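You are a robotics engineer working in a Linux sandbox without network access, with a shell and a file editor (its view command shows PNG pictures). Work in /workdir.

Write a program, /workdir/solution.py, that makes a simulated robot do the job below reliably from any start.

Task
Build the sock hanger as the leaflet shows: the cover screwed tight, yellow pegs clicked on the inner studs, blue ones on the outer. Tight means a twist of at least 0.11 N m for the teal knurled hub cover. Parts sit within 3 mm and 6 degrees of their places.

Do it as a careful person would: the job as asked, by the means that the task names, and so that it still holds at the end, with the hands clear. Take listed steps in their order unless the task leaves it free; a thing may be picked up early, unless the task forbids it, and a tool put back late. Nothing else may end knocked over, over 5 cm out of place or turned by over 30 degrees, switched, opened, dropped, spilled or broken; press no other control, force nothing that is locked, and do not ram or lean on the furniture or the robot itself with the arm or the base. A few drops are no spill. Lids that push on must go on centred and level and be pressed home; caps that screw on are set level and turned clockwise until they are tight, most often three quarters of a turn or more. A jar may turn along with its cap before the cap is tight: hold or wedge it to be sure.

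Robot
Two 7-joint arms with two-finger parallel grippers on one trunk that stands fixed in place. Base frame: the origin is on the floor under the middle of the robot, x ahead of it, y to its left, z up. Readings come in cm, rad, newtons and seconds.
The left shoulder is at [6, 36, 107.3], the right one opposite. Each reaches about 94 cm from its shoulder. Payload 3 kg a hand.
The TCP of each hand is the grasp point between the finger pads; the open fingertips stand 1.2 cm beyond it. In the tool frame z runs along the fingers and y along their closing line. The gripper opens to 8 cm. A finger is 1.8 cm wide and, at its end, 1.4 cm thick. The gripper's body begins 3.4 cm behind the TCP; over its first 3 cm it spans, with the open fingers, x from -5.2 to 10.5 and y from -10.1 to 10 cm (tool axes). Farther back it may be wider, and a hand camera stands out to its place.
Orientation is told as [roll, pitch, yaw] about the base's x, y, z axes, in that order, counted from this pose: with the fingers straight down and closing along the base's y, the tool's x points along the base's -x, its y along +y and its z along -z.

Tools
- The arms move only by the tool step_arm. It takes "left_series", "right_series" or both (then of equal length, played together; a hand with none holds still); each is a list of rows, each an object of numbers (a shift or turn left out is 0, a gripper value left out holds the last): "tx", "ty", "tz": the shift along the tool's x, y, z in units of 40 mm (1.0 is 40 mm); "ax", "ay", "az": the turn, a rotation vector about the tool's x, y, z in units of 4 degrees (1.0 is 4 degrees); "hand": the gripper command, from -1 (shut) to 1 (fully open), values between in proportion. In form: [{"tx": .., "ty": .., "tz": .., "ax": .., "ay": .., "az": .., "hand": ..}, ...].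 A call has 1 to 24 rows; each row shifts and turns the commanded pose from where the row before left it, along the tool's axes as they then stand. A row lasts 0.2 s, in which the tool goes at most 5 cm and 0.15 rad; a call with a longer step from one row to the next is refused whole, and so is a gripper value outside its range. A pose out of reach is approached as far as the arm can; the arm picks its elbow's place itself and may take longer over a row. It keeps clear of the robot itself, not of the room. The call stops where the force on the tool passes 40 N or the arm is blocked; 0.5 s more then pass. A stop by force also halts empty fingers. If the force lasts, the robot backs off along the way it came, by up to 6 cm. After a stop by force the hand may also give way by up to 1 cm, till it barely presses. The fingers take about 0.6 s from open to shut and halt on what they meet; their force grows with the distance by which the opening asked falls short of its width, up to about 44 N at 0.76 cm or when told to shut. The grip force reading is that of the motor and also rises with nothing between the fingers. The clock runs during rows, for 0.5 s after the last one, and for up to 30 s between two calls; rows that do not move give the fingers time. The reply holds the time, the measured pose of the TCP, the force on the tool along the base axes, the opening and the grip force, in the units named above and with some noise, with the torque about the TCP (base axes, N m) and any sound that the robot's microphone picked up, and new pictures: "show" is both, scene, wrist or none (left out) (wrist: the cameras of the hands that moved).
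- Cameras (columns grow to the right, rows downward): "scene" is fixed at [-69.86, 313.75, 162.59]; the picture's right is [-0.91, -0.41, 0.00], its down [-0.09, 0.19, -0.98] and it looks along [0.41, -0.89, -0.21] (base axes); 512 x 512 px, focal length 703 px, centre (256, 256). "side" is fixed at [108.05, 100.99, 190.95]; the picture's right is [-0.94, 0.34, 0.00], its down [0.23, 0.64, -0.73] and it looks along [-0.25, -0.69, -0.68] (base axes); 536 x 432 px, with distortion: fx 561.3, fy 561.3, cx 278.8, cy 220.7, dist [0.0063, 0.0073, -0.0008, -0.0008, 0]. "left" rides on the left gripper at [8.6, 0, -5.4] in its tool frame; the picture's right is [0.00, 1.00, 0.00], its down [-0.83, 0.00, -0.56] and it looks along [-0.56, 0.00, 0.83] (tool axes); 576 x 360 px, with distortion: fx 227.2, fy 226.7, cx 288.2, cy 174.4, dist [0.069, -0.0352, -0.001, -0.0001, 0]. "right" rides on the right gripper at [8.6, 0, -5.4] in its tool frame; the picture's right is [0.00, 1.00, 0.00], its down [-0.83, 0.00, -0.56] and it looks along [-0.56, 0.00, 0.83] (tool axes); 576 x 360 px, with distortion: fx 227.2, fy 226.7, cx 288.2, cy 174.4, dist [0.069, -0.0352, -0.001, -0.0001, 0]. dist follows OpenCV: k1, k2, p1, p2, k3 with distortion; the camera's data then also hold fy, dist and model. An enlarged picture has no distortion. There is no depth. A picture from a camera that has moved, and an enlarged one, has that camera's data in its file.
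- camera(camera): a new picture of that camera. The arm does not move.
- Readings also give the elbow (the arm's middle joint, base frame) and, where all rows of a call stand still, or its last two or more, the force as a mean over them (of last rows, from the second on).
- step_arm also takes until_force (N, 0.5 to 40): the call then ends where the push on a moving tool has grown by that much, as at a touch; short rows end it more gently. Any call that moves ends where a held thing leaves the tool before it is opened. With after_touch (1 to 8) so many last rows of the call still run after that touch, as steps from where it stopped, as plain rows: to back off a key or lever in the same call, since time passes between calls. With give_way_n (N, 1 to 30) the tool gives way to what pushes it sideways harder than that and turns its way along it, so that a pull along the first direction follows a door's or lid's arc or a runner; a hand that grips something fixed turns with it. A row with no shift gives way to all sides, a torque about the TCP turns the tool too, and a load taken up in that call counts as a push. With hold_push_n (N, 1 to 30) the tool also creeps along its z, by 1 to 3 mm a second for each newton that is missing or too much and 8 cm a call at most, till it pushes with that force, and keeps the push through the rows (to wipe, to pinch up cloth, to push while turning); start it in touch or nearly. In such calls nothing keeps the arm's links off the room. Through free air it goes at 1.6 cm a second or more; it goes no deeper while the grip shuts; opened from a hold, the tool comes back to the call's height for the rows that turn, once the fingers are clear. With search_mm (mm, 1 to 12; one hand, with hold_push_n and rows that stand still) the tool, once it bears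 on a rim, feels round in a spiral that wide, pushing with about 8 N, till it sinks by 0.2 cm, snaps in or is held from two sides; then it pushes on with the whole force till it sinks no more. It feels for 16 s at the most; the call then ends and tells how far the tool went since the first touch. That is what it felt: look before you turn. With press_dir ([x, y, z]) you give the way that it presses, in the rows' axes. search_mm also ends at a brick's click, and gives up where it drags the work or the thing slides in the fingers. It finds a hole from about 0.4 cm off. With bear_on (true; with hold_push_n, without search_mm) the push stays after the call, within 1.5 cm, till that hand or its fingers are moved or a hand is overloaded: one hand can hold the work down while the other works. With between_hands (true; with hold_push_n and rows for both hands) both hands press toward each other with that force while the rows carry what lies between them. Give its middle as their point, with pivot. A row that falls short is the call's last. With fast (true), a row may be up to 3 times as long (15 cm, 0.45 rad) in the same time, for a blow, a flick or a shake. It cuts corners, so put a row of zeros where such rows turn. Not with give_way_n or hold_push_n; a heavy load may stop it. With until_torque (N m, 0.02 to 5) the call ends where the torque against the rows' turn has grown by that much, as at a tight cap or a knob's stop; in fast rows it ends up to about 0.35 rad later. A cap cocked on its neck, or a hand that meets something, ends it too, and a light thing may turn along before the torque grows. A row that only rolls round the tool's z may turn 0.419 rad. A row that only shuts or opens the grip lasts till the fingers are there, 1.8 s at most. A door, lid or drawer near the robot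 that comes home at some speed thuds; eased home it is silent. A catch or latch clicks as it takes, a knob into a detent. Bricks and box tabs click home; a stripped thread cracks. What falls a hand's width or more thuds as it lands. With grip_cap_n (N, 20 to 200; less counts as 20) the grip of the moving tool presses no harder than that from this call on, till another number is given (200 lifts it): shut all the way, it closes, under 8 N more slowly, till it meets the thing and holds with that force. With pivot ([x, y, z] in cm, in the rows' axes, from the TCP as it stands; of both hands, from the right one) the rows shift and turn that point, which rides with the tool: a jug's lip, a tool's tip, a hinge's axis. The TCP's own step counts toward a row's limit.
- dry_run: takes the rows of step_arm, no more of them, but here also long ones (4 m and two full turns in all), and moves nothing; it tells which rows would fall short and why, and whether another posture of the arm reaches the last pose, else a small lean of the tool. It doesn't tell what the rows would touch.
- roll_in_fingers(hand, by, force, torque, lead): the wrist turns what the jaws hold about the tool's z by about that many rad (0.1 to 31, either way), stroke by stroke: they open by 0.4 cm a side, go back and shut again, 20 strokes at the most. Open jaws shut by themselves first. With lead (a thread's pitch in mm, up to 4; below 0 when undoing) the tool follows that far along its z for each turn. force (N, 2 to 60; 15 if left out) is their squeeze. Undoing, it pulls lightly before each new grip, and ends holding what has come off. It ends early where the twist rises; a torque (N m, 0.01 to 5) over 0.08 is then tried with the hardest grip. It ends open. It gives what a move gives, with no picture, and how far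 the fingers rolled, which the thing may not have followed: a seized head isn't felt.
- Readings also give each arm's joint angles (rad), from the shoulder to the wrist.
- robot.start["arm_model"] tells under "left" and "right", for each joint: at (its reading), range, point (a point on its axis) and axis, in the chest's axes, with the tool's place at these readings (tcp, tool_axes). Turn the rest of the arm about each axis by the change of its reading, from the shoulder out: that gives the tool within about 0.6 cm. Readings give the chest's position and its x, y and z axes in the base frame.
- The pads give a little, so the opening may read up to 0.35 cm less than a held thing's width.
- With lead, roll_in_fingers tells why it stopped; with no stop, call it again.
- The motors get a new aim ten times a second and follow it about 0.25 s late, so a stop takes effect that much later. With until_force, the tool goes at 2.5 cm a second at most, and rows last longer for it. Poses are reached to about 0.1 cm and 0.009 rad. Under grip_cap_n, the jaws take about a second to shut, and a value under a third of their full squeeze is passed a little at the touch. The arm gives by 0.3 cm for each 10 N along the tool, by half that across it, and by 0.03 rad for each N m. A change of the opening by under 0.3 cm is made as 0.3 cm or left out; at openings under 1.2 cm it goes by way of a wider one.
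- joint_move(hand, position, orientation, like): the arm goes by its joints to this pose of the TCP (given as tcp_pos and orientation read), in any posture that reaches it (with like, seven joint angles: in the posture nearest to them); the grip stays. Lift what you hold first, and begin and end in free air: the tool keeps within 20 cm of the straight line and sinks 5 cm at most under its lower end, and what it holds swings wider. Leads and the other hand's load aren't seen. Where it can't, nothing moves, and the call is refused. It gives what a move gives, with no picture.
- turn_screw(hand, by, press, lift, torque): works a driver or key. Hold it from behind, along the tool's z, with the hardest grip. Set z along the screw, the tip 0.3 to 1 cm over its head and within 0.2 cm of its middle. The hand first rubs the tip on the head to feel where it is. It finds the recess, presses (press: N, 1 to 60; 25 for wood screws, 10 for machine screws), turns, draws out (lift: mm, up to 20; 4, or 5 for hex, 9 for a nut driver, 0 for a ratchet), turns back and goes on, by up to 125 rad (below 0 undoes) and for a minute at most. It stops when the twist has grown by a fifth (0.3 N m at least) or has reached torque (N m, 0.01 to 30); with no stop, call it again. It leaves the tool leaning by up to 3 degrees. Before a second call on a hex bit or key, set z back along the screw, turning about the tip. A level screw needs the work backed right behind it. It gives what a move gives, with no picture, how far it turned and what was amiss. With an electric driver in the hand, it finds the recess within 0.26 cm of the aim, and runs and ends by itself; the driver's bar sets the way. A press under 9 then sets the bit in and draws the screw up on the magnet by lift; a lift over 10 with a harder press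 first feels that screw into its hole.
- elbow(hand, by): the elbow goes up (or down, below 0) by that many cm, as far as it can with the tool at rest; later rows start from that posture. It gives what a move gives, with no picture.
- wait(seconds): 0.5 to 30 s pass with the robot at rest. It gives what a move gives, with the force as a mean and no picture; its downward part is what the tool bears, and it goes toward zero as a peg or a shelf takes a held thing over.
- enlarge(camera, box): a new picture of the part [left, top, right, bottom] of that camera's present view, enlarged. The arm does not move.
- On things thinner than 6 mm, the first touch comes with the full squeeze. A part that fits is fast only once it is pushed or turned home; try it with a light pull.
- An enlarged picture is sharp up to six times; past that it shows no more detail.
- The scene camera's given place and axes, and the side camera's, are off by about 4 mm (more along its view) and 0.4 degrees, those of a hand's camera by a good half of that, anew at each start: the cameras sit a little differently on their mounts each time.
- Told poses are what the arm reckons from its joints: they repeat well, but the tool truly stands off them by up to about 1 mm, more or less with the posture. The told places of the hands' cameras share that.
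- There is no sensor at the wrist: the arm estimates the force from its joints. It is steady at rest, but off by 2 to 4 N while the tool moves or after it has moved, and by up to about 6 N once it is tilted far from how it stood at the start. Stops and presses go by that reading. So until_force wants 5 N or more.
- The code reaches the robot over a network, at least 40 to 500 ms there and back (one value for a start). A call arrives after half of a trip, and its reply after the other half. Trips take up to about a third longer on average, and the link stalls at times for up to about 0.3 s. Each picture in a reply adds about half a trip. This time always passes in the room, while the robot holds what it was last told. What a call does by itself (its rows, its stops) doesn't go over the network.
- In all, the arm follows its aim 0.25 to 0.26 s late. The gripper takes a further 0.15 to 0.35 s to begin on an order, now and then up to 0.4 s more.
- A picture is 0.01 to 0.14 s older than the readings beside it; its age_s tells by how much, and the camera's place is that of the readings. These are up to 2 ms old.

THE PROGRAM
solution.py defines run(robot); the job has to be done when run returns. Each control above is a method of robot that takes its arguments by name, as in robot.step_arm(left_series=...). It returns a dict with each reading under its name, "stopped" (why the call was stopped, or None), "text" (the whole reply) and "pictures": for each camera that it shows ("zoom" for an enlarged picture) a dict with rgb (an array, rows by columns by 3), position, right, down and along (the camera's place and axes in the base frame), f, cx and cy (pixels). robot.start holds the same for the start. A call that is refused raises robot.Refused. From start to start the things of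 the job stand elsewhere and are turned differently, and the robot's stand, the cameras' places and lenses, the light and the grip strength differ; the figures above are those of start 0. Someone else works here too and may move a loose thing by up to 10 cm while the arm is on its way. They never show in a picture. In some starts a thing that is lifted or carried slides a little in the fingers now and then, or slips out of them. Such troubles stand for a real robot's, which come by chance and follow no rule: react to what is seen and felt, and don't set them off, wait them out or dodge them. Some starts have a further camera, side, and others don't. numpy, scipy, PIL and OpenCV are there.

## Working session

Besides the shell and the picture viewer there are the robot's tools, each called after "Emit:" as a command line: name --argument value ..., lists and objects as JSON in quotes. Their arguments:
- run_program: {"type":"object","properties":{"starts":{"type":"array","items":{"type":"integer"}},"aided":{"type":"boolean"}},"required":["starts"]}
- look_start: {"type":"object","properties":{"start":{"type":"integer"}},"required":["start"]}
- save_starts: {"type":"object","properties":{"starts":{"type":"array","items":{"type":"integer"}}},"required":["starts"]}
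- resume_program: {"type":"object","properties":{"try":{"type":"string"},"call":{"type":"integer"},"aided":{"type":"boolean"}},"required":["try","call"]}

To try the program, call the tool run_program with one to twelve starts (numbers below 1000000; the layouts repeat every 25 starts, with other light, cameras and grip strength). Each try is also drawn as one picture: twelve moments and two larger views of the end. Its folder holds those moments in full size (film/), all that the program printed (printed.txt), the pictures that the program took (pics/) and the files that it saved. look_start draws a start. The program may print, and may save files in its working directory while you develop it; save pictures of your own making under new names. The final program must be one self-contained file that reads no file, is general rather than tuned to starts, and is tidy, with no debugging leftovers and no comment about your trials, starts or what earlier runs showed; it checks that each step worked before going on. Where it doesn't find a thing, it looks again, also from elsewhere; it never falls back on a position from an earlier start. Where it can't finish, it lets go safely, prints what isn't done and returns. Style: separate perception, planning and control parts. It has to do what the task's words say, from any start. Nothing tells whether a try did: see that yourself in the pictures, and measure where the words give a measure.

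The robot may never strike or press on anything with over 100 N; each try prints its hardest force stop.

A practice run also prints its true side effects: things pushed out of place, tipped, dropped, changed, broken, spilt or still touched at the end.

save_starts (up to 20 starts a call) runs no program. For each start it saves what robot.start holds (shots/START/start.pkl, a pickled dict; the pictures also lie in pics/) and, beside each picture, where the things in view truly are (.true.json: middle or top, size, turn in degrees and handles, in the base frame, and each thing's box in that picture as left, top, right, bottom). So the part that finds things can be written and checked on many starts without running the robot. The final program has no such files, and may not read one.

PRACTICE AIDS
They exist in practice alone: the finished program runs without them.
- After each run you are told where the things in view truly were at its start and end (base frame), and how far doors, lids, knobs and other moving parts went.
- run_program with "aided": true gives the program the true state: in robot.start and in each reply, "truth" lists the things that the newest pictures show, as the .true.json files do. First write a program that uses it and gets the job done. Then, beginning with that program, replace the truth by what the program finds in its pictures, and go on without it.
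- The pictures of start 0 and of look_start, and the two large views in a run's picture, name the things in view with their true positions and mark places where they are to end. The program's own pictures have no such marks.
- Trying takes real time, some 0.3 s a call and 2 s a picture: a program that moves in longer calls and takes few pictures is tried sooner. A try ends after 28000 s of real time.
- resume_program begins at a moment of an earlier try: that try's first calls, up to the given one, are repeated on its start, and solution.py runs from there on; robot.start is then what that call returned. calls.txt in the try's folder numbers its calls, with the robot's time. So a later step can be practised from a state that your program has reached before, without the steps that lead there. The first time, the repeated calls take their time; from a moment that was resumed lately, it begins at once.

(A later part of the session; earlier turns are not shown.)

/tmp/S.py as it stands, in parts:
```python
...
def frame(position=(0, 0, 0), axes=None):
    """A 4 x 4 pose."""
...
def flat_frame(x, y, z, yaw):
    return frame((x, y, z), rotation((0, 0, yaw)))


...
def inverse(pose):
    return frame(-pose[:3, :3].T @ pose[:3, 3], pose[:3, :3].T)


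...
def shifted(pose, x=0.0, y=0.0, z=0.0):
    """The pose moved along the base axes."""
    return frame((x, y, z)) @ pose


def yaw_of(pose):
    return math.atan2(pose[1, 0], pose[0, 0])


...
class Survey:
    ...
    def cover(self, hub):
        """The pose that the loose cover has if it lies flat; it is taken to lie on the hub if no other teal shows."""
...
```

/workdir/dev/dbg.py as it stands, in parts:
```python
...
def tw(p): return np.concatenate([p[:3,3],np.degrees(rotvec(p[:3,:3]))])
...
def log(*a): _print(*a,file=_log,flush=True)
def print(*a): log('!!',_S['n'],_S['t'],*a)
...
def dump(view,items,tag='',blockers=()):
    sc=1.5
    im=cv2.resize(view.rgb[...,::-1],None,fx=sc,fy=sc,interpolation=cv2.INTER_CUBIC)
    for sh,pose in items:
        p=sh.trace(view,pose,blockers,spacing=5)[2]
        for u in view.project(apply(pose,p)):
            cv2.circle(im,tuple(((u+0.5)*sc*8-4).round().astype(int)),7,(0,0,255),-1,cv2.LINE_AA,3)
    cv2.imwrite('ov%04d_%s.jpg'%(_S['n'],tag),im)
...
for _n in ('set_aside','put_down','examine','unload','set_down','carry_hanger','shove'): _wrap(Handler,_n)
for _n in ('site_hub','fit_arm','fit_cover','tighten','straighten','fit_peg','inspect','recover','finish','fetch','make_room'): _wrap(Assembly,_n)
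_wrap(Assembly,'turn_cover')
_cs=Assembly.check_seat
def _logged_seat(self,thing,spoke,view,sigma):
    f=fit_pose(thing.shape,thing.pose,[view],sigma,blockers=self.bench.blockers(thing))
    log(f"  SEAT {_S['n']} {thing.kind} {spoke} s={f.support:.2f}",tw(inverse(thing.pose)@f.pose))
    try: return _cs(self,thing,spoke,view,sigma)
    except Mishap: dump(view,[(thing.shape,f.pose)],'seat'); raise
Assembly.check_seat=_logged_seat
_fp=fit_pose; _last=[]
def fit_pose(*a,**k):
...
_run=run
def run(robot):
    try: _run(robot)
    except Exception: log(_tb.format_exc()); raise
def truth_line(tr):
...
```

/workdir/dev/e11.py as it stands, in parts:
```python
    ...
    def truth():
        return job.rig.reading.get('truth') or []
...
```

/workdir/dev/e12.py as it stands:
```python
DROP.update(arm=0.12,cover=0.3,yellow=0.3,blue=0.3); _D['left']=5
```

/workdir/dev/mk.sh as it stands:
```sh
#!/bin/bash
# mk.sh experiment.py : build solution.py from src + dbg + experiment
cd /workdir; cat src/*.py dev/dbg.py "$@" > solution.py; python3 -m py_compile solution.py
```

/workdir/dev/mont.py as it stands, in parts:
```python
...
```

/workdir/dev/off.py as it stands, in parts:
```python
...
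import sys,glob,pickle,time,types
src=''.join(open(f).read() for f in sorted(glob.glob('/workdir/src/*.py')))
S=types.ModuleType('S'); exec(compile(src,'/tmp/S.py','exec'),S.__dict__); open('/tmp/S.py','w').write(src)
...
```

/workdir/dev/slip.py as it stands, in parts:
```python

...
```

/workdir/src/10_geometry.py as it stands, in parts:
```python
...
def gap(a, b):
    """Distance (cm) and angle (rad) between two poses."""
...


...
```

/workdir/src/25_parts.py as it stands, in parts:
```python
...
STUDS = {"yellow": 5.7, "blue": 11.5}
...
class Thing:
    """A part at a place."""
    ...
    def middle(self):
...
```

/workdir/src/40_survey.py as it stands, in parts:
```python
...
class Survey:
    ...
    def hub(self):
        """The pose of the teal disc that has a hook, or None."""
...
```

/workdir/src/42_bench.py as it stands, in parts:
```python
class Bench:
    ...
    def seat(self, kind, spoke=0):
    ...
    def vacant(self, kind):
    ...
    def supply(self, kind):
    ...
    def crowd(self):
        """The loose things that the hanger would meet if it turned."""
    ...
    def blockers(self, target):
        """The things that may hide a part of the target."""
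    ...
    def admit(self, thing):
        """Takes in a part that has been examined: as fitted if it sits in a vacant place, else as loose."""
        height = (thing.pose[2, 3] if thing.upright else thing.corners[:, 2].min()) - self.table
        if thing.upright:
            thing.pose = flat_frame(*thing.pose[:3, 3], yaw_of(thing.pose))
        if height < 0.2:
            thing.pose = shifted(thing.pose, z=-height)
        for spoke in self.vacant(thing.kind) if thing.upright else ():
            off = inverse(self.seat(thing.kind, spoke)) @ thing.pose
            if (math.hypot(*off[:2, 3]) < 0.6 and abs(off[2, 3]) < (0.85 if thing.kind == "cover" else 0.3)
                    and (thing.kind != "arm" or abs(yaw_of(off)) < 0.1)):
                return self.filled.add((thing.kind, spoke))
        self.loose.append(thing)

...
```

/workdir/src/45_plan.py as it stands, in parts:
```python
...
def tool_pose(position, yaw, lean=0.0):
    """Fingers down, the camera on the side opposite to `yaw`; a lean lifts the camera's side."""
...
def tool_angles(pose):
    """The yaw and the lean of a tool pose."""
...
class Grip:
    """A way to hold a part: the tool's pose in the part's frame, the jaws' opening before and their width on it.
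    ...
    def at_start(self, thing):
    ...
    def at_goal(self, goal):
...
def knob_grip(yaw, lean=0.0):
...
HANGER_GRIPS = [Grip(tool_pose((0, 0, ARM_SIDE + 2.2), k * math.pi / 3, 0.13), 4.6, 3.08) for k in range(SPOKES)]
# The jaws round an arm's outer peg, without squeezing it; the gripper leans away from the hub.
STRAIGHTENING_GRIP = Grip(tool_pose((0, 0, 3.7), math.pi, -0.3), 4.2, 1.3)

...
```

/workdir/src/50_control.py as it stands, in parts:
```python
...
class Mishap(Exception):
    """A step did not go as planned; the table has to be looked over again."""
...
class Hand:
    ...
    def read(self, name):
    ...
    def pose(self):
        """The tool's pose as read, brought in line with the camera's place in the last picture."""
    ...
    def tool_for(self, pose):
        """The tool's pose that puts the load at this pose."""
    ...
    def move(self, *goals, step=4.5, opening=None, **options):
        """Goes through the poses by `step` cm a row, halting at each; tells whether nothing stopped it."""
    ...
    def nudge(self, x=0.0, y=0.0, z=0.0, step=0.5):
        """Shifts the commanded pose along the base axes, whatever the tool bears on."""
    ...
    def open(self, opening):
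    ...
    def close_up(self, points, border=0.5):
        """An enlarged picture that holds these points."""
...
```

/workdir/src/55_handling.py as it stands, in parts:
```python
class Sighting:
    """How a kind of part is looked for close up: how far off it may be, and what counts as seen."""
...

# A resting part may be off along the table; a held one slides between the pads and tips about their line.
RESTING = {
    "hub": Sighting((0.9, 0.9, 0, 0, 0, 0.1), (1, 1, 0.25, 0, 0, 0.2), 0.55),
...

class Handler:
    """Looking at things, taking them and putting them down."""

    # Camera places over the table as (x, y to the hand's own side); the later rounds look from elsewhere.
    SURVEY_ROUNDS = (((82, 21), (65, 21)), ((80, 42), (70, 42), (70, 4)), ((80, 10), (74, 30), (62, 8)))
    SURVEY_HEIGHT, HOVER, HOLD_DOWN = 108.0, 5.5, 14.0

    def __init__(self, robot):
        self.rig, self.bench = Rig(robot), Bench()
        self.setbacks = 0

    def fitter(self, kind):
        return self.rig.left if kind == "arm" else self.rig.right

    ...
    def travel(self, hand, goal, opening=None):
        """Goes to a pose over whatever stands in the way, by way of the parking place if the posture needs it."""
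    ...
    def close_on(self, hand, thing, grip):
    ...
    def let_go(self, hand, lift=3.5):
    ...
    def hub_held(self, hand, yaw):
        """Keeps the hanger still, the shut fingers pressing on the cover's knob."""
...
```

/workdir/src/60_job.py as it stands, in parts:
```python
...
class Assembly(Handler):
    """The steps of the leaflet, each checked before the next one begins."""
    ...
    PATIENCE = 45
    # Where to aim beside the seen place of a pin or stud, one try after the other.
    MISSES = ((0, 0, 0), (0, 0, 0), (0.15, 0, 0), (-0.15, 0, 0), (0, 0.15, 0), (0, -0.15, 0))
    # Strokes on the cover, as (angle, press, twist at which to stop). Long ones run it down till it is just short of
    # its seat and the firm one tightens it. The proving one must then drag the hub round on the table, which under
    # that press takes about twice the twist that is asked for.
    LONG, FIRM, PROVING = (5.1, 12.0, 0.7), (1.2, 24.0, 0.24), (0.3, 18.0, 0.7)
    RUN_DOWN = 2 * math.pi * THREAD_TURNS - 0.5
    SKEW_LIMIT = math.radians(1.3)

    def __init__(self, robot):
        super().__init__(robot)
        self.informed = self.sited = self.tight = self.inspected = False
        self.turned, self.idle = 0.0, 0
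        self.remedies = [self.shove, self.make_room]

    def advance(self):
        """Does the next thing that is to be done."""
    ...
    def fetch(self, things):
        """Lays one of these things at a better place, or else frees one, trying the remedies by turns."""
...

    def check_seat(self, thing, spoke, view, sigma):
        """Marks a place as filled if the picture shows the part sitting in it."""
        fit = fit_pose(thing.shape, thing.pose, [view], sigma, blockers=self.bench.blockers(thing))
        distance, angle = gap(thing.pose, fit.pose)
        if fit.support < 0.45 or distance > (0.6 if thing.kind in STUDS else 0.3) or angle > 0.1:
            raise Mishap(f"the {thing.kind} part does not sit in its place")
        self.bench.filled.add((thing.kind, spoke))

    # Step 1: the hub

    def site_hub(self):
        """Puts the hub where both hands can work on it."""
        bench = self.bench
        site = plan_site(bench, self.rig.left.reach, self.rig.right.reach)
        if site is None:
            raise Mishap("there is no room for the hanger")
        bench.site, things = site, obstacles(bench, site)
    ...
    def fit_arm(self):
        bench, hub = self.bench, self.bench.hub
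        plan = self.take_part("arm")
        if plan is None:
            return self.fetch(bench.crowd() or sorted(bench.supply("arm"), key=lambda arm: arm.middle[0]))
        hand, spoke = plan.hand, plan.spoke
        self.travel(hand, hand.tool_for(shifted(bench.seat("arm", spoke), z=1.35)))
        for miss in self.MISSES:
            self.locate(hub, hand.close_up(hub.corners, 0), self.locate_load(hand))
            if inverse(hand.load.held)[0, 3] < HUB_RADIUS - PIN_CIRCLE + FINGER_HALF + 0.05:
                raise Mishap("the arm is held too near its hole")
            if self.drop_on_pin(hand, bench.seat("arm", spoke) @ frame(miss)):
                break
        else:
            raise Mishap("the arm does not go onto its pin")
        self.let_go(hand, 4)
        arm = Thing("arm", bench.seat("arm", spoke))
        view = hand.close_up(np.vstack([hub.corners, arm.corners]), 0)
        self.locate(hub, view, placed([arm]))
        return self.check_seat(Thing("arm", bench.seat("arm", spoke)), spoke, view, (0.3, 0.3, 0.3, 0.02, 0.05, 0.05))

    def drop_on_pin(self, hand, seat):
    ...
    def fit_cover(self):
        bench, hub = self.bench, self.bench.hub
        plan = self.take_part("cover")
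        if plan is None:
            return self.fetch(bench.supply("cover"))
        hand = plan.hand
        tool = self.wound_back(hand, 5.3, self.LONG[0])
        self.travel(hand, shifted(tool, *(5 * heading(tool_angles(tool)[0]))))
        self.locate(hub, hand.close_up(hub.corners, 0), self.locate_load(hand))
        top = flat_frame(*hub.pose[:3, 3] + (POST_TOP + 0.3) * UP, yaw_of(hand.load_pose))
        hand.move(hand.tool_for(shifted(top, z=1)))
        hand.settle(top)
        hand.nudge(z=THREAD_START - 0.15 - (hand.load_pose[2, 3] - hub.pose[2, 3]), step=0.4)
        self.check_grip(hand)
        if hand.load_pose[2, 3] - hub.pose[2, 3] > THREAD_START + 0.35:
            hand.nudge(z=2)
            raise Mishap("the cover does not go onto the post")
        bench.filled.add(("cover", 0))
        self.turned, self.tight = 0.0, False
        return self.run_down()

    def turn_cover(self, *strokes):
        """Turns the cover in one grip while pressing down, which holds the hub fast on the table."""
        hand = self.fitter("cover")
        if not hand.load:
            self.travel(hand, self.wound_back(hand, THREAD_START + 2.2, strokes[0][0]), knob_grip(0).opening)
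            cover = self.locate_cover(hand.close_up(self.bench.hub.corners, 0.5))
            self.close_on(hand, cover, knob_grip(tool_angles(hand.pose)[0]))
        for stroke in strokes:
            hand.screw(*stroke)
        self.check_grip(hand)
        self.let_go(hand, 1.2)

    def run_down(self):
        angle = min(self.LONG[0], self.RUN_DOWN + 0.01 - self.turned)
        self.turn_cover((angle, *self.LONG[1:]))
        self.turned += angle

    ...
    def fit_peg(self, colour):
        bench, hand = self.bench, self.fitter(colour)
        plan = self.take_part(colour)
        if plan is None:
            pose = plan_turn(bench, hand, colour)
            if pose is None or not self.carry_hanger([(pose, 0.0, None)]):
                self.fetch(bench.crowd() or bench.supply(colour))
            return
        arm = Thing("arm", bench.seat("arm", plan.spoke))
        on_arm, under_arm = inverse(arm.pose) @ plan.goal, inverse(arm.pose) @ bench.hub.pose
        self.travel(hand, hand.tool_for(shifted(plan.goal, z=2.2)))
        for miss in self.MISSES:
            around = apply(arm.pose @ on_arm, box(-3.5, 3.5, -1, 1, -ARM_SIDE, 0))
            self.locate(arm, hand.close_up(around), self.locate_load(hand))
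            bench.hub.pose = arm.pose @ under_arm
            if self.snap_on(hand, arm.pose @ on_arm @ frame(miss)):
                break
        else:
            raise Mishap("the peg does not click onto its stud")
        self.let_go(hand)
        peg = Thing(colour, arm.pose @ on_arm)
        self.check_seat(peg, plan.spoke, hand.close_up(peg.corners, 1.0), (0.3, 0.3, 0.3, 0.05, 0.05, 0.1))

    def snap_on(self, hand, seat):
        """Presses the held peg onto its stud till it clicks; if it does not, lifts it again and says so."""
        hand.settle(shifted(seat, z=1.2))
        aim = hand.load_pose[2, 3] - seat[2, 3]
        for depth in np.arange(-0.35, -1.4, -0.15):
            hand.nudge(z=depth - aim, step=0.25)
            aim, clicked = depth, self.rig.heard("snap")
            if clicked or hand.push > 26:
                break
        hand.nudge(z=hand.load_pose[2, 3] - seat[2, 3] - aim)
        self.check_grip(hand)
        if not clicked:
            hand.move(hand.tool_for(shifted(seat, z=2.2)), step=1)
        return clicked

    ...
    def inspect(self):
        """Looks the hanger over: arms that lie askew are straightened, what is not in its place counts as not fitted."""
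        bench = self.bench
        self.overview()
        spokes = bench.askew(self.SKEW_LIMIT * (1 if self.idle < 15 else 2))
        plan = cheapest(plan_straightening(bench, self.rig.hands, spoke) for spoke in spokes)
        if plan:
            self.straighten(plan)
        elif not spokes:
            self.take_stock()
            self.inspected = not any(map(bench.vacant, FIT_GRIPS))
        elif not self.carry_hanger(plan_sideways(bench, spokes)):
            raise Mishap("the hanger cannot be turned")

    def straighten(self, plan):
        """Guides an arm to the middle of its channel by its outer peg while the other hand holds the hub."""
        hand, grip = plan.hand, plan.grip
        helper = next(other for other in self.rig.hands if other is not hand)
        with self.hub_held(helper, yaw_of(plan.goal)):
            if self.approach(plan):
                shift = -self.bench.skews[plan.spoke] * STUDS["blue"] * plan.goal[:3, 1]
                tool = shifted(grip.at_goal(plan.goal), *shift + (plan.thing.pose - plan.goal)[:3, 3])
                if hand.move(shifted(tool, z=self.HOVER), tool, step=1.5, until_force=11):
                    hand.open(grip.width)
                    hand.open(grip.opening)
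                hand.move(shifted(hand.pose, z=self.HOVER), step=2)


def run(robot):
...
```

```bash
cd /workdir && awk '/> straighten 565/{f=1} f' runs/025_start418/log.txt | grep -v TRUTH | cut -c1-210 | head -60; grep -h "FIT.*rest peg" <(for d in runs/025_*; do awk '/> inspect/{f=1} f' $d/log.txt; done) | awk '{print $5}' | sort | tr '\n' ' '
```

```text
> straighten 565 t=None 
    566 t=967.8 r14 p=[65.13  8.99 80.54] a=[ 1.63 -0.  ] F=[-1.5  0.4  0.3] Mz=0.18 w=4.55 j=[ 0.2  1.1  0.6  1.3 -0.6  1.  -0.7] 
  COVER 567 s=0.85 [65.04  9.09 75.4 ] h 1.399
    568 t=970.1 r1 p=[65.12  9.05 80.53] a=[1.62 0.  ] F=[-1.9  0.5  0.3] Mz=0.16 w=0.0 j=[ 0.2  1.1  0.6  1.3 -0.6  1.  -0.7] 
    569 t=971.8 r5 p=[65.1   9.08 78.68] a=[1.62 0.  ] F=[-0.7  0.3  1.3] Mz=0.11 w=0.0 j=[ 0.2  1.1  0.6  1.3 -0.7  1.  -0.7] 
    570 t=973.2 r4 p=[65.09  9.09 78.58] a=[ 1.62 -0.  ] F=[ 0.5 -0.5 13.1] Mz=0.16 w=0.0 j=[ 0.2  1.1  0.6  1.3 -0.7  1.  -0.7] 
    571 t=975.9 l10 p=[64.35 23.6  84.61] a=[-1.51 -0.3 ] F=[ 0.1 -1.2 -1.2] Mz=-0.29 w=4.22 j=[-0.1  0.5  0.3  2.1  0.3  0.6 -1.6] 
  FIT 572 rest peg s=0.50 n=326 at=[64.31 23.32 75.4  88.6 ] d=[-0.17 -0.34 -0.    0.03 -0.05 -4.6 ]
    573 t=977.8 r4 p=[64.91  8.93 81.69] a=[1.62 0.  ] F=[ 0.1 -0.1  1.1] Mz=-0.1 w=0.0 j=[ 0.2  1.   0.6  1.3 -0.6  1.  -0.7] 
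!! 573 977.8 Looking the table over again: the blue part is not where it was.
> recover 573 t=977.8
> take_stock 573 t=977.8
    574 t=979.3 l4 p=[64.32 23.54 93.96] a=[-1.51 -0.3 ] F=[ 1.  -1.  -2.5] Mz=-0.25 w=4.22 j=[-0.1  0.3  0.3  2.1  0.3  0.7 -1.6] 
    575 t=982.0 l10 p=[ 58.23  64.03 102.02] a=[-0.9 -0. ] F=[ 0.4 -0.3 -0.1] Mz=-0.05 w=4.22 j=[-0.4  0.2 -0.1  2.   0.   1.  -1.4] 
    576 t=983.8 r5 p=[64.94  8.97 94.04] a=[1.62 0.  ] F=[-0.9 -1.  -0.7] Mz=0.11 w=0.0 j=[ 0.2  0.9  0.7  1.3 -0.5  1.2 -0.7] 
    577 t=987.6 r12 p=[ 77.99 -20.85  98.63] a=[-3.14  0.6 ] F=[-1.   0.9 -0.3] Mz=-0.09 w=7.99 j=[-0.4  0.6  0.7  1.8 -1.1  0.5 -2.2] 
    579 t=989.4 r4 p=[ 60.99 -21.13  98.73] a=[-3.14  0.6 ] F=[-1.2 -0.4  0.6] Mz=-0.01 w=7.99 j=[-0.6  0.1  0.8  2.4 -1.1  0.2 -2. ] 
    581 t=994.5 r17 p=[ 58.02 -63.97 102.1 ] a=[0.9 0. ] F=[-0.6  1.7  0.5] Mz=0.02 w=7.99 j=[-1.   0.2  0.5  2.  -0.1  1.  -1.3] 
    582 t=995.7 r0 p=[ 58.01 -63.96 102.01] a=[0.9 0. ] F=[-2.2 -0.4  0.1] Mz=0.06 w=7.99 j=[-0.8  0.2  0.3  2.  -0.1  1.  -1.3] 
    583 t=999.8 l17 p=[78.07 21.04 98.7 ] a=[-3.14  0.6 ] F=[-2.6 -2.3 -2.6] Mz=0.34 w=7.99 j=[-0.1  0.5  0.3  1.8 -0.7  0.3 -2.4] 
    585 t=1001.5 l4 p=[60.92 21.11 98.72] a=[-3.13  0.6 ] F=[ 0.6 -0.4 -1.1] Mz=0.2 w=7.99 j=[-0.   0.1  0.2  2.4 -1.   0.1 -2. ] 
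  READ 4 True
  STOCK table 74.0 hub [64.99  8.97 74.   89.14] board [ 77.66 -19.64  74.    76.97] edge 52.0 backdrop 93.6 filled 19
    loose 
    hunches 
> inspect 586 t=None
    587 t=1007.7 l17 p=[ 58.22  64.02 101.83] a=[-0.9  0. ] F=[ 0.8 -1.4 -0.2] Mz=-0.1 w=7.99 j=[-0.4  0.2 -0.1  2.   0.   1.  -1.4] 
    588 t=1011.8 r17 p=[61.17  8.97 91.89] a=[3.14 0.6 ] F=[-0.4 -1.1  0.1] Mz=0.04 w=7.99 j=[ 0.2  0.6  0.6  1.8 -1.3  0.7 -1.5] 
  COVER 589 s=0.89 [65.04  9.22 75.39] h 1.39
  HANGER 589 hub [65.04  9.23 74.   89.5 ] skews [ 3.5  0.4  0.3  3.5  0.3 -0.1] s [0.7  0.9  0.92 0.9  0.93 0.93 0.9 ]
> straighten 589 t=None 
    590 t=1015.9 r14 p=[65.22  9.27 80.58] a=[ 1.62 -0.01] F=[-1.4  0.3  1.2] Mz=0.17 w=4.59 j=[ 0.2  1.1  0.6  1.3 -0.6  1.  -0.7] 
  COVER 591 s=0.84 [64.97  9.   75.32] h 1.319
    592 t=1017.5 r1 p=[65.17  9.11 80.49] a=[ 1.62 -0.  ] F=[-1.3 -0.8  0.5] Mz=0.17 w=0.0 j=[ 0.2  1.1  0.6  1.3 -0.6  1.  -0.7] 
    593 t=1019.2 r5 p=[64.96  9.08 78.61] a=[ 1.62 -0.  ] F=[ 0.4 -0.4  0.6] Mz=0.27 w=0.0 j=[ 0.3  1.1  0.6  1.3 -0.6  1.  -0.7] 
    594 t=1020.6 r4 p=[64.96  9.08 78.57] a=[ 1.62 -0.  ] F=[-0.4 -0.3 13.6] Mz=0.27 w=0.0 j=[ 0.3  1.1  0.6  1.3 -0.6  1.  -0.7] 
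    595 t=1023.3 l10 p=[64.64 23.77 84.76] a=[-1.52 -0.3 ] F=[ 0.7 -1.4  0. ] Mz=-0.28 w=4.19 j=[-0.1  0.5  0.3  2.1  0.3  0.6 -1.6] 
  FIT 596 rest peg s=0.51 n=326 at=[64.33 23.38 75.4  83.9 ] d=[-0.13 -0.43  0.    0.01 -0.08 -9.12]
    597 t=1025.3 r4 p=[64.81  8.91 81.73] a=[ 1.62 -0.  ] F=[-0.8 -0.6 -0.4] Mz=0.11 w=0.0 j=[ 0.2  1.   0.6  1.3 -0.6  1.  -0.7] 
> inspect 597 t=1025.3
    598 t=1026.7 l4 p=[64.58 23.72 94.04] a=[-1.51 -0.3 ] F=[ 1.1 -1.4 -2.9] Mz=-0.21 w=4.19 j=[-0.1  0.3  0.3  2.1  0.3  0.7 -1.6] 
    599 t=1029.4 l10 p=[ 58.06  63.96 102.03] a=[-0.89 -0.  ] F=[ 0.2 -1.4 -1. ] Mz=0.06 w=4.19 j=[-0.4  0.2 -0.1  2.   0.   1.  -1.4] 
    600 t=1032.8 r14 p=[60.87  9.05 91.7 ] a=[-3.13  0.6 ] F=[-0.2  0.2 -1. ] Mz=-0.04 w=7.99 j=[ 0.2  0.6  0.6  1.8 -1.3  0.7 -1.5] 
  COVER 601 s=0.87 [65.05  9.13 75.36] h 1.364
  HANGER 601 hub [65.05  9.15 74.   89.54] skews [ 3.4  0.2 -0.   3.3  0.2 -0.3] s [0.71 0.91 0.87 0.93 0.93 0.92 0.87]
> straighten 601 t=None 
    602 t=1037.3 r14 p=[65.06  9.11 80.47] a=[ 1.62 -0.  ] F=[-1.7  0.1 -0.4] Mz=-0.03 w=4.59 j=[ 0.3  1.1  0.6  1.3 -0.6  1.  -0.7] 
  COVER 603 s=0.86 [65.02  9.07 75.39] h 1.394
    604 t=1039.5 r1 p=[65.1   9.15 80.54] a=[ 1.62 -0.  ] F=[-1.6  0.3 -0.2] Mz=-0.02 w=0.0 j=[ 0.3  1.1  0.6  1.3 -0.6  1.  -0.7] 
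    605 t=1041.1 r5 p=[64.96  9.07 78.69] a=[ 1.62 -0.  ] F=[0.6 0.9 2.4] Mz=0.14 w=0.0 j=[ 0.3  1.1  0.6  1.3 -0.6  1.  -0.7] 
    606 t=1042.7 r4 p=[64.98  9.07 78.68] a=[ 1.62 -0.  ] F=[-1.3 -1.6 14.7] Mz=0.13 w=0.0 j=[ 0.3  1.1  0.6  1.3 -0.6  0.9 -0.7] 
    607 t=1045.3 l10 p=[64.52 23.69 84.67] a=[-1.51 -0.3 ] F=[ 2.6 -1.2 -0.1] Mz=-0.21 w=4.19 j=[-0.1  0.5  0.3  2.1  0.3  0.6 -1.6] 
  FIT 608 rest peg s=0.56 n=324 at=[64.38 23.39 75.4  85.54] d=[-0.11 -0.34  0.    0.03 -0.1  -7.4 ]
    609 t=1047.3 r4 p=[64.88  8.95 81.96] a=[ 1.62 -0.  ] F=[-0.9  0.   1.1] Mz=-0.08 w=0.0 j=[ 0.2  1.   0.6  1.3 -0.6  1.  -0.7] 
> inspect 609 t=1047.3
    610 t=1048.8 l4 p=[64.57 23.74 94.05] a=[-1.52 -0.3 ] F=[ 0.6 -2.1 -2.3] Mz=-0.2 w=4.19 j=[-0.2  0.3  0.3  2.1  0.3  0.7 -1.6] 
    611 t=1052.4 l10 p=[ 58.05  63.9  101.98] a=[-0.89  0.  ] F=[ 1.2 -1.4 -0.7] Mz=0.01 w=4.19 j=[-0.4  0.2 -0.   2.   0.   1.  -1.4] 
    612 t=1055.8 r14 p=[60.9   9.09 91.68] a=[-3.14  0.6 ] F=[-0.6 -0.8  0.5] Mz=0.08 w=7.99 j=[ 0.2  0.6  0.6  1.8 -1.3  0.7 -1.5] 
  COVER 613 s=0.87 [65.11  9.07 75.37] h 1.373
  HANGER 613 hub [65.1   9.08 74.   89.48] skews [ 3.5  0.1 -0.2  3.2  0.2 -0. ] s [0.73 0.85 0.87 0.93 0.91 0.91 0.89]
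s=0.50 s=0.50 s=0.51 s=0.54 s=0.56 s=0.57 s=0.59 s=0.60 s=0.68 s=0.68 s=0.70 s=0.71 s=0.73 s=0.77 s=0.80 s=0.82 s=0.82 s=0.87 s=0.87 s=0.89 s=0.90 s=0.91 s=0.92 s=0.93 s=0.93 s=0.95 s=0.95 s=0.95 s=0.95 s=0.95 s=0.96 s=0.96 s=0.96 s=0.96 s=0.96 s=0.96 s=0.97 s=0.97 s=0.97 s=0.97 s=0.97 s=0.97 s=0.98 s=0.98 s=0.98 s=0.98 s=0.98 s=0.98 s=0.98 s=0.98 s=0.98 s=0.98 s=0.99 s=0.99 s=0.99 s=0.99 s=0.99 s=0.99 s=0.99 s=0.99 s=0.99 s=0.99 s=0.99 s=1.00 s=1.00 s=1.00 s=1.00 s=1.00 
```

```bash
cd /workdir && ls runs/025_*/ov0[4-7]*_peg.jpg | tr '\n' ' '; python3 dev/mont.py /tmp/m.png 2 0.7 runs/025_start418/ov0572_peg.jpg runs/025_start418/ov0608_peg.jpg $(ls runs/025_start413/ov0[4-7]*_peg.jpg runs/025_start405/ov0[67]*_peg.jpg | tail -n 2)
```

```text
runs/025_start403/ov0411_peg.jpg runs/025_start403/ov0442_peg.jpg runs/025_start403/ov0460_peg.jpg runs/025_start403/ov0507_peg.jpg runs/025_start403/ov0523_peg.jpg runs/025_start403/ov0665_peg.jpg runs/025_start405/ov0443_peg.jpg runs/025_start405/ov0667_peg.jpg runs/025_start413/ov0418_peg.jpg runs/025_start413/ov0468_peg.jpg runs/025_start413/ov0500_peg.jpg runs/025_start413/ov0516_peg.jpg runs/025_start413/ov0587_peg.jpg runs/025_start414/ov0418_peg.jpg runs/025_start416/ov0445_peg.jpg runs/025_start417/ov0442_peg.jpg runs/025_start417/ov0458_peg.jpg runs/025_start417/ov0562_peg.jpg runs/025_start417/ov0598_peg.jpg runs/025_start418/ov0572_peg.jpg runs/025_start418/ov0596_peg.jpg runs/025_start418/ov0608_peg.jpg runs/025_start418/ov0620_peg.jpg 
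```

View /tmp/m.png

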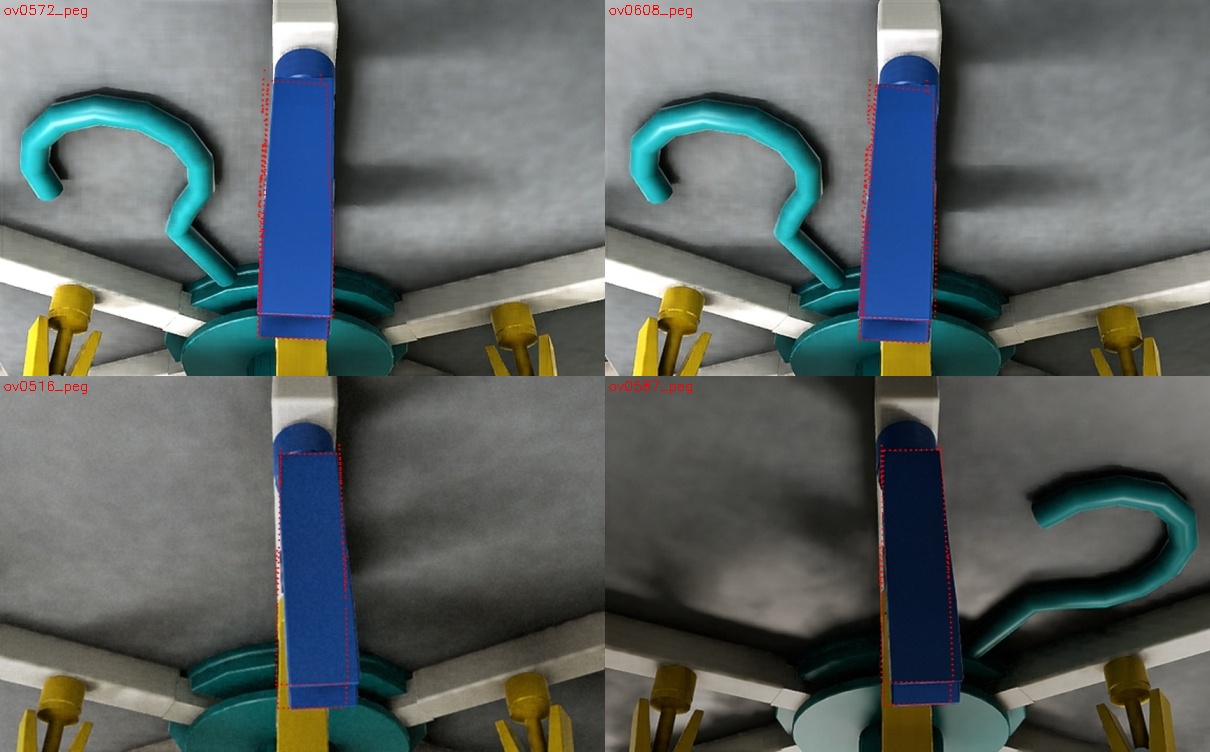

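```bash
cd /workdir && python3 - <<'E'
import json
for l in open('runs/025_start413/truth.jsonl'):
    r=json.loads(l)
    if r['n'] in (516,):
        for t in r['truth']: print(t)
E
grep -h SEAT runs/025_start418/log.txt runs/025_start413/log.txt | grep -v arm
```

```text
{'name': 'teal hanger hub', 'centre': [67.7, -2.7, 75.3], 'size': [10.0, 19.2, 3.0], 'yaw': -174.0, 'tilt': 0, 'foot_top_z': [73.8, 76.8]}
{'name': 'white hanger arm', 'centre': [63.8, -6.5, 75.1], 'size': [13.6, 1.4, 2.3], 'yaw': -110.0, 'tilt': 0, 'foot_top_z': [74.0, 76.3]}
{'name': 'white hanger arm', 'centre': [58.2, 1.0, 75.1], 'size': [13.6, 1.4, 2.3], 'yaw': -174.0, 'tilt': 0, 'foot_top_z': [74.0, 76.3]}
{'name': 'white hanger arm', 'centre': [72.6, -5.4, 75.1], 'size': [13.6, 1.4, 2.3], 'yaw': -53.0, 'tilt': 0, 'foot_top_z': [74.0, 76.3]}
{'name': 'white hanger arm', 'centre': [61.7, 9.0, 75.1], 'size': [13.6, 1.4, 2.3], 'yaw': 130.0, 'tilt': 0, 'foot_top_z': [74.0, 76.3]}
{'name': 'white hanger arm', 'centre': [76.1, 3.1, 75.1], 'size': [13.6, 1.4, 2.3], 'yaw': 10.0, 'tilt': 0, 'foot_top_z': [74.0, 76.3]}
{'name': 'white hanger arm', 'centre': [70.9, 10.1, 75.1], 'size': [13.6, 1.4, 2.3], 'yaw': 67.0, 'tilt': 0, 'foot_top_z': [74.0, 76.3]}
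{'name': 'teal knurled hub cover', 'centre': [67.2, 1.8, 76.4], 'size': [8.4, 8.0, 2.1], 'yaw': -51.0, 'tilt': 0, 'foot_top_z': [75.4, 77.5]}
{'name': 'yellow hanger peg', 'centre': [58.4, 1.0, 78.6], 'size': [2.1, 1.3, 6.4], 'yaw': -175.0, 'tilt': 0, 'foot_top_z': [75.4, 81.8]}
{'name': 'yellow hanger peg', 'centre': [70.8, 9.9, 78.6], 'size': [2.1, 1.3, 6.4], 'yaw': -114.0, 'tilt': 0, 'foot_top_z': [75.4, 81.8]}
{'name': 'yellow hanger peg', 'centre': [75.9, 3.0, 78.6], 'size': [2.1, 1.3, 6.4], 'yaw': -170.0, 'tilt': 0, 'foot_top_z': [75.4, 81.8]}
{'name': 'yellow hanger peg', 'centre': [61.8, 8.8, 78.6], 'size': [2.1, 1.3, 6.4], 'yaw': 130.0, 'tilt': 1, 'foot_top_z': [75.4, 81.8]}
{'name': 'yellow hanger peg', 'centre': [72.5, -5.2, 78.6], 'size': [2.1, 1.3, 6.4], 'yaw': -53.0, 'tilt': 0, 'foot_top_z': [75.4, 81.8]}
{'name': 'yellow hanger peg', 'centre': [63.9, -6.3, 78.6], 'size': [2.1, 1.3, 6.4], 'yaw': -110.0, 'tilt': 0, 'foot_top_z': [75.4, 81.8]}
{'name': 'blue hanger peg', 'centre': [76.0, -9.8, 78.6], 'size': [2.1, 1.3, 6.4], 'yaw': -53.0, 'tilt': 0, 'foot_top_z': [75.4, 81.8]}
{'name': 'blue hanger peg', 'centre': [61.9, -11.8, 78.6], 'size': [2.1, 1.3, 6.4], 'yaw': -111.0, 'tilt': 0, 'foot_top_z': [75.4, 81.8]}
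  SEAT 226 yellow 5 s=0.93 [ 0.02 -0.11  0.11  0.12 -1.31  0.16]
  SEAT 243 yellow 3 s=0.94 [ 0.01 -0.04  0.06  0.96  0.2   0.61]
  SEAT 257 yellow 4 s=0.87 [ 0.06 -0.02  0.19 -0.14 -0.09  0.33]
  SEAT 273 yellow 0 s=0.91 [-0.03  0.01  0.16 -0.05 -0.13  0.15]
  SEAT 299 yellow 2 s=0.92 [-0.08  0.01  0.27  0.95  0.47 -0.75]
  SEAT 331 yellow 1 s=0.95 [ 0.08  0.03  0.13 -0.61 -0.84  0.48]
  SEAT 345 blue 4 s=0.87 [-0.01 -0.    0.1  -0.6   0.17  0.73]
  SEAT 361 blue 0 s=0.90 [-0.14  0.28  0.23  4.28  1.46  0.18]
  SEAT 376 blue 1 s=0.88 [ 0.02  0.08  0.13 -0.17 -0.32  0.63]
  SEAT 405 blue 3 s=0.90 [ 0.07 -0.17  0.07  1.85 -0.14  0.39]
  SEAT 420 blue 5 s=0.90 [-0.05 -0.03  0.14 -0.13  0.16  0.28]
  SEAT 447 blue 2 s=0.88 [-0.01 -0.06  0.07  0.03 -0.01  0.32]
  SEAT 236 yellow 5 s=0.90 [-0.08 -0.08  0.11  1.33  0.09 -0.12]
  SEAT 251 yellow 3 s=0.93 [ 0.   -0.01  0.05  1.01  0.35 -0.12]
  SEAT 266 yellow 4 s=0.90 [-0.06 -0.09  0.12  1.63  0.69  0.18]
  SEAT 281 yellow 0 s=0.93 [ 0.01  0.09  0.08 -0.79  0.36  0.25]
  SEAT 297 yellow 2 s=0.87 [ 0.05  0.08  0.17 -0.91  0.44  0.58]
  SEAT 314 yellow 1 s=0.95 [-0.04  0.02  0.11 -0.21  0.16 -0.23]
  SEAT 330 blue 3 s=0.88 [-0.    0.05  0.16  0.38  0.08 -0.04]
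  SEAT 347 blue 5 s=0.96 [ 0.03  0.17  0.15 -0.63  0.15  0.34]
  SEAT 366 blue 0 s=0.92 [ 0.01  0.13  0.2  -0.66  0.01 -0.02]
  SEAT 379 blue 4 s=0.92 [-0.05  0.1   0.18 -0.16  0.59  0.8 ]
  SEAT 398 blue 2 s=0.94 [ 0.06 -0.01  0.09  0.46  0.01  0.01]
  SEAT 427 blue 1 s=0.90 [ 0.02  0.13  0.09 -0.67 -0.06 -0.19]
```

```bash
cd /workdir && python3 - <<'E'
import json,glob,collections
for d in sorted(glob.glob('runs/02[345]_*')):
    seen=collections.defaultdict(list)
    for l in open(d+'/truth.jsonl'):
        r=json.loads(l)
        for t in r['truth']:
            if ('peg' in t['name'] and abs(t['centre'][2]-78.6)<0.15 or 'arm' in t['name'] and abs(t['centre'][2]-75.1)<0.15) and 2<=t['tilt']<20: seen[(t['name'][:1],t['tilt'])].append(r['n'])
    print(d,{k:(v[0],v[-1],len(v)) for k,v in seen.items()},'last',r['n'])
E
```

```text
runs/023_start400 {('y', 2): (282, 332, 17)} last 480
runs/023_start401 {('y', 2): (505, 563, 19), ('b', 2): (571, 573, 2)} last 643
runs/023_start402 {('b', 3): (452, 771, 123), ('b', 2): (779, 805, 9)} last 805
runs/023_start403 {} last 578
runs/023_start404 {} last 626
runs/023_start405 {} last 664
runs/024_start406 {('b', 2): (711, 817, 31)} last 817
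runs/024_start407 {('y', 4): (453, 475, 8), ('y', 3): (483, 628, 40), ('y', 2): (636, 692, 15)} last 692
runs/024_start408 {} last 1255
runs/024_start409 {('y', 3): (367, 434, 20), ('y', 2): (443, 725, 74)} last 725
runs/024_start410 {('y', 3): (571, 578, 4), ('y', 2): (586, 760, 45)} last 760
runs/024_start411 {} last 607
runs/024_start412 {('y', 2): (580, 707, 34)} last 788
runs/024_start413 {('y', 2): (656, 663, 4)} last 916
runs/024_start414 {('y', 2): (413, 594, 40)} last 840
runs/024_start415 {} last 1396
runs/025_start403 {('y', 2): (420, 427, 4), ('b', 3): (656, 665, 3)} last 781
runs/025_start405 {('y', 2): (306, 599, 57), ('y', 3): (372, 380, 4)} last 754
runs/025_start406 {('y', 2): (265, 267, 2)} last 629
runs/025_start413 {('y', 2): (266, 273, 4), ('b', 2): (543, 656, 12), ('b', 3): (562, 632, 11)} last 656
runs/025_start414 {('y', 2): (334, 357, 8), ('b', 2): (398, 402, 2)} last 522
runs/025_start416 {} last 644
runs/025_start417 {('y', 3): (282, 520, 42), ('y', 4): (300, 366, 18), ('y', 2): (313, 697, 83), ('b', 3): (451, 458, 4), ('b', 2): (468, 580, 22)} last 762
runs/025_start418 {('y', 2): (299, 304, 2), ('b', 6): (361, 368, 4), ('b', 5): (376, 412, 10), ('b', 4): (420, 488, 16), ('b', 3): (497, 620, 28), ('b', 2): (629, 657, 8)} last 657
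```

```bash
cd /workdir && awk '/SEAT 345/{f=1} f{print} /SEAT 361/{exit}' runs/025_start418/log.txt | cut -c1-200 | sed 's/ j=\[[^]]*\]//'; python3 - <<'E'
import json
for l in open('runs/025_start418/truth.jsonl'):
    r=json.loads(l)
    if 350<=r['n']<=368:
        print(r['n'],[(t['centre'],t['yaw'],t['tilt']) for t in r['truth'] if 'blue' in t['name'] and t['centre'][1]>-10])
E
awk '/SEAT 263|SEAT 26[0-9]/{f=1} f{print} /SEAT 28/{exit}' runs/025_start417/log.txt | cut -c1-200 | sed 's/ j=\[[^]]*\]//'
```

```text
  SEAT 345 blue 4 s=0.87 [-0.01 -0.    0.1  -0.6   0.17  0.73]
> fit_peg 345 t=None blue
> take 345 t=None 
    346 t=575.6 r11 p=[ 72.86 -16.13  84.93] a=[-0.23  0.  ] F=[-1.3 -0.5  0.2] Mz=0.13 w=2.67 
  TRUTH 347 hub [65.5, 4.4, 75.3] -172.0 arms 3:+3.0 64:+4.0 124:+4.0 184:+4.0 243:+3.0 301:+1.0
  FIT 347 rest peg s=0.95 n=515 at=[ 72.91 -16.01  74.81  77.07] d=[-0.03  0.16  0.01 -0.09  0.07  0.38]
    348 t=579.8 r5 p=[ 72.91 -16.09  79.5 ] a=[-0.22 -0.  ] F=[-1.   1.4  2.1] Mz=0.12 w=2.67 
    349 t=581.0 r1 p=[ 72.91 -16.1   79.5 ] a=[-0.22 -0.  ] F=[-1.1  1.5  2.2] Mz=0.12 w=1.72 
  TOOK blue right spoke 0 grip [ 0.    0.    4.7  -1.57  0.    1.65] tool [-0.22 -0.  ] goal [59.93 -4.66 75.41 71.28] up 1.0 cost 0.09
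    350 t=583.1 r7 p=[59.98 -4.72 82.38] a=[-0.32 -0.  ] F=[0.2 0.3 0.8] Mz=0.05 w=1.72 
  TRUTH 351 hub [65.5, 4.4, 75.3] -172.0 arms 3:+3.0 64:+4.0 124:+4.0 184:+4.0 243:+3.0 301:+1.0
  TRUTH 352 hub [65.5, 4.4, 75.3] -172.0 arms 3:+3.0 64:+4.0 124:+4.0 184:+4.0 243:+3.0 301:+1.0
  FIT 352 held peg s=0.56 n=550 at=[59.78 -4.64 78.   71.55] d=[ 0.36 -0.09 -0.32 -0.25 -1.84 -0.07]
  FIT 352 rest arm s=0.85 n=360 at=[  63.63    6.25   74.   -108.69] d=[ 0.01  0.02 -0.01  0.    0.    0.03]
    353 t=584.7 r1 p=[60.25 -4.71 81.  ] a=[-0.33  0.03] F=[-0.7  0.6  2.2] Mz=0.22 w=1.72 
    354 t=585.8 r2 p=[60.25 -4.81 80.97] a=[-0.33  0.03] F=[-1.7 -0.2  1.5] Mz=0.19 w=1.72 
    355 t=586.9 r2 p=[60.37 -4.73 80.96] a=[-0.33  0.03] F=[-2.1 -0.8  1.1] Mz=0.12 w=1.72 
    356 t=587.9 r2 p=[60.27 -4.72 80.98] a=[-0.33  0.03] F=[-0.7 -0.1  1.5] Mz=0.16 w=1.72 
    357 t=590.2 r8 p=[60.45 -4.66 79.99] a=[-0.33  0.03] F=[ 0.7 -0.4 13.3] Mz=0.16 w=1.72 heard: snap
    358 t=591.4 r3 p=[60.24 -4.76 80.  ] a=[-0.33  0.03] F=[-0.4  0.4 -0.1] Mz=0.14 w=1.72 
    359 t=592.5 r1 p=[60.24 -4.77 80.  ] a=[-0.33  0.03] F=[-0.7 -0.2 -0.4] Mz=0.13 w=2.71 
    360 t=593.5 r2 p=[60.2  -4.77 83.46] a=[-0.33  0.03] F=[0.2 0.7 1.6] Mz=-0.1 w=2.71 
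  TRUTH 361 hub [65.4, 4.3, 75.3] -173.0 arms 4:+4.0 64:+4.0 124:+4.0 185:+5.0 243:+3.0 301:+1.0
  SEAT 361 blue 0 s=0.90 [-0.14  0.28  0.23  4.28  1.46  0.18]
351 [([59.9, -4.8, 80.9], -109.0, 2)]
352 [([60.0, -4.8, 80.9], -109.0, 2)]
361 [([60.0, -4.8, 78.6], -109.0, 6)]
363 [([60.0, -4.8, 78.6], -109.0, 6)]
367 [([60.0, -4.8, 78.6], -109.0, 6), ([74.5, -2.1, 80.8], -47.0, 2)]
368 [([60.0, -4.8, 78.6], -109.0, 6), ([74.5, -2.1, 80.8], -47.0, 2)]
```

```bash
cd /workdir && cat > dev/ed.py <<'E'
def sub(p,a,b,n=1):
    s=open(p).read(); assert a in s,(p,a); open(p,'w').write(s.replace(a,b,n))
def between(p,a,b,new):
    s=open(p).read(); i=s.index(a); j=s.index(b,i); open(p,'w').write(s[:i]+new+s[j:])
G,B,P,C,H,J=['/workdir/src/'+f for f in ('25_parts.py','42_bench.py','45_plan.py','50_control.py','55_handling.py','60_job.py')]
E
PYTHONPATH=dev python3 - <<'E'
from ed import *
sub(H,"# A resting part may be off along the table; a held one slides between the pads and tips about their line.\n",
"# A resting part may be off along the table; a held one slides between the pads and tips about their line;\n# a fitted peg may lean on its stud.\n")
sub(H,"\n\n\nclass Handler:",'''
SEATED = {
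    "arm": Sighting((0, 0, 0, 0, 0, 0), (0.3, 0.3, 0.3, 0.02, 0.05, 0.05), 0.45),
    **dict.fromkeys(STUDS, Sighting((0.3, 0.3, 0, 0.16, 0, 0), (0.3, 0.3, 0.2, 0.08, 0.05, 0.1), 0.45)),
}


class Handler:''')
sub(H,"108.0, 5.5, 14.0","108.0, 5.5, 24.0")
between(J,'    def check_seat(','    # Step 1','''    def check_seat(self, thing, view):
        """The pose of a part as the picture shows it, which has to be sitting in its place."""
        sighting = SEATED[thing.kind]
        fit = sighting.fit(thing.shape, thing.pose, view, np.eye(4), self.bench.blockers(thing))
        distance, angle = gap(thing.pose, fit.pose)
        if fit.support < sighting.least or max(distance / 3, angle) > (0.25 if thing.kind in STUDS else 0.1):
            raise Mishap(f"the {thing.kind} part does not sit in its place")
        return fit.pose

''')
sub(J,'''        return self.check_seat(Thing("arm", bench.seat("arm", spoke)), spoke, view, (0.3, 0.3, 0.3, 0.02, 0.05, 0.05))
''','''        self.check_seat(Thing("arm", bench.seat("arm", spoke)), view)
        bench.filled.add(("arm", spoke))
''')
sub(J,'''            return self.fetch(bench.crowd() or sorted(bench.supply("arm"), key=lambda arm: arm.middle[0]))
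''','''            self.fetch(bench.crowd() or sorted(bench.supply("arm"), key=lambda arm: arm.middle[0]))
            return
''')
sub(J,'''            return self.fetch(bench.supply("cover"))
''','''            self.fetch(bench.supply("cover"))
            return
''')
sub(J,'''        self.turned, self.tight = 0.0, False
        return self.run_down()
''','''        self.turned, self.tight, self.anchor = 0.0, False, hub.pose[:2, 3]
        self.run_down()
''')
sub(J,"        self.turned, self.idle = 0.0, 0\n","        self.turned, self.anchor, self.idle = 0.0, None, 0\n")
sub(J,'''            self.close_on(hand, cover, knob_grip(tool_angles(hand.pose)[0]))
''','''            self.close_on(hand, cover, knob_grip(tool_angles(hand.pose)[0]))
            # Were the hub left to creep, the loose arms would trail behind it.
            hand.nudge(*np.clip(self.anchor - cover.pose[:2, 3], -0.3, 0.3))
''')
between(J,'''        peg = Thing(colour, arm.pose @ on_arm)''','    def snap_on(','''        self.set_upright(plan, Thing(colour, arm.pose @ on_arm))

    def set_upright(self, plan, peg):
        """Checks a peg that has clicked; if it leans on its stud, takes it again and rights it."""
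        hand = plan.hand
        for _ in range(3):
            seen = self.check_seat(peg, hand.close_up(peg.corners, 1.0))
            self.bench.filled.add((peg.kind, plan.spoke))
            if seen[2, 2] > math.cos(self.LEAN_LIMIT):
                return
            self.close_on(hand, Thing(peg.kind, seen), plan.grip)
            hand.move(hand.tool_for(flat_frame(*seen[:3, 3], yaw_of(seen))), step=0.5)
            self.let_go(hand)

''')
sub(J,"    SKEW_LIMIT = math.radians(1.3)\n","    SKEW_LIMIT, LEAN_LIMIT = math.radians(1.5), math.radians(2.3)\n")
sub(J,"(1 if self.idle < 15 else 2)","(1 if self.idle < 15 else 1.7)")
between(J,'    def straighten(','\n\ndef run(','''    def straighten(self, plan):
        """Guides an arm to the middle of its channel by its outer peg while the other hand holds the hub."""
        hand, peg, grip = plan.hand, plan.thing, plan.grip
        helper = next(other for other in self.rig.hands if other is not hand)
        with self.hub_held(helper, yaw_of(peg.pose)):
            self.travel(hand, shifted(grip.at_start(peg), z=self.HOVER), grip.opening)
            seen = self.check_seat(peg, hand.close_up(peg.corners, 1.0))
            place = seen[:3, 3] - self.bench.skews[plan.spoke] * STUDS["blue"] * peg.pose[:3, 1]
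            tool = grip.at_goal(frame(place, peg.pose[:3, :3]))
            if hand.move(shifted(tool, z=self.HOVER), tool, step=1.5, until_force=11):
                hand.open(0)
                hand.open(grip.opening)
            hand.move(shifted(hand.pose, z=self.HOVER), step=2)
''')
sub(P,"# The jaws round an arm's outer peg, without squeezing it; the gripper leans away from the hub.\nSTRAIGHTENING_GRIP = Grip(tool_pose((0, 0, 3.7), math.pi, -0.3), 4.2, 1.3)",
"# The flat faces of an arm's outer peg; the gripper leans away from the hub.\nSTRAIGHTENING_GRIP = Grip(tool_pose((0, 0, 3.7), math.pi, -0.3), 4.2, 1.14)")
sub(B,"for spoke in self.vacant(thing.kind) if thing.upright else ():","for spoke in self.vacant(thing.kind) if thing.upright or thing.kind in STUDS and thing.pose[2, 2] > 0.98 else ():")
between('dev/dbg.py','def _logged_seat(','_fp=fit_pose','''def _logged_seat(self,thing,view):
    try: p=_cs(self,thing,view)
    except Mishap: dump(view,[(thing.shape,thing.pose)],'seat'); raise
    log(f"  SEAT {_S['n']} {thing.kind}",tw(inverse(thing.pose)@p)); return p
Assembly.check_seat=_logged_seat
''')
sub('dev/dbg.py',"'fit_peg','inspect'","'fit_peg','set_upright','inspect'")
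E
dev/mk.sh dev/slip.py dev/e12.py; grep -n "anchor" src/60_job.py
```

```text
23:        self.turned, self.anchor, self.idle = 0.0, None, 0
205:        self.turned, self.tight, self.anchor = 0.0, False, hub.pose[:2, 3]
216:            hand.nudge(*np.clip(self.anchor - cover.pose[:2, 3], -0.3, 0.3))
```

```bash
cd /workdir && PYTHONPATH=dev python3 - <<'E'
from ed import *
sub(J,"        self.turned, self.tight, self.anchor = 0.0, False, hub.pose[:2, 3]\n","        self.turned, self.tight = 0.0, False\n")
sub(J,"""    def run_down(self):
""","""    def run_down(self):
        if not self.turned:
            self.anchor = self.bench.hub.pose[:2, 3]
""")
E
dev/mk.sh dev/slip.py dev/e12.py
```

```text
(no output)
```

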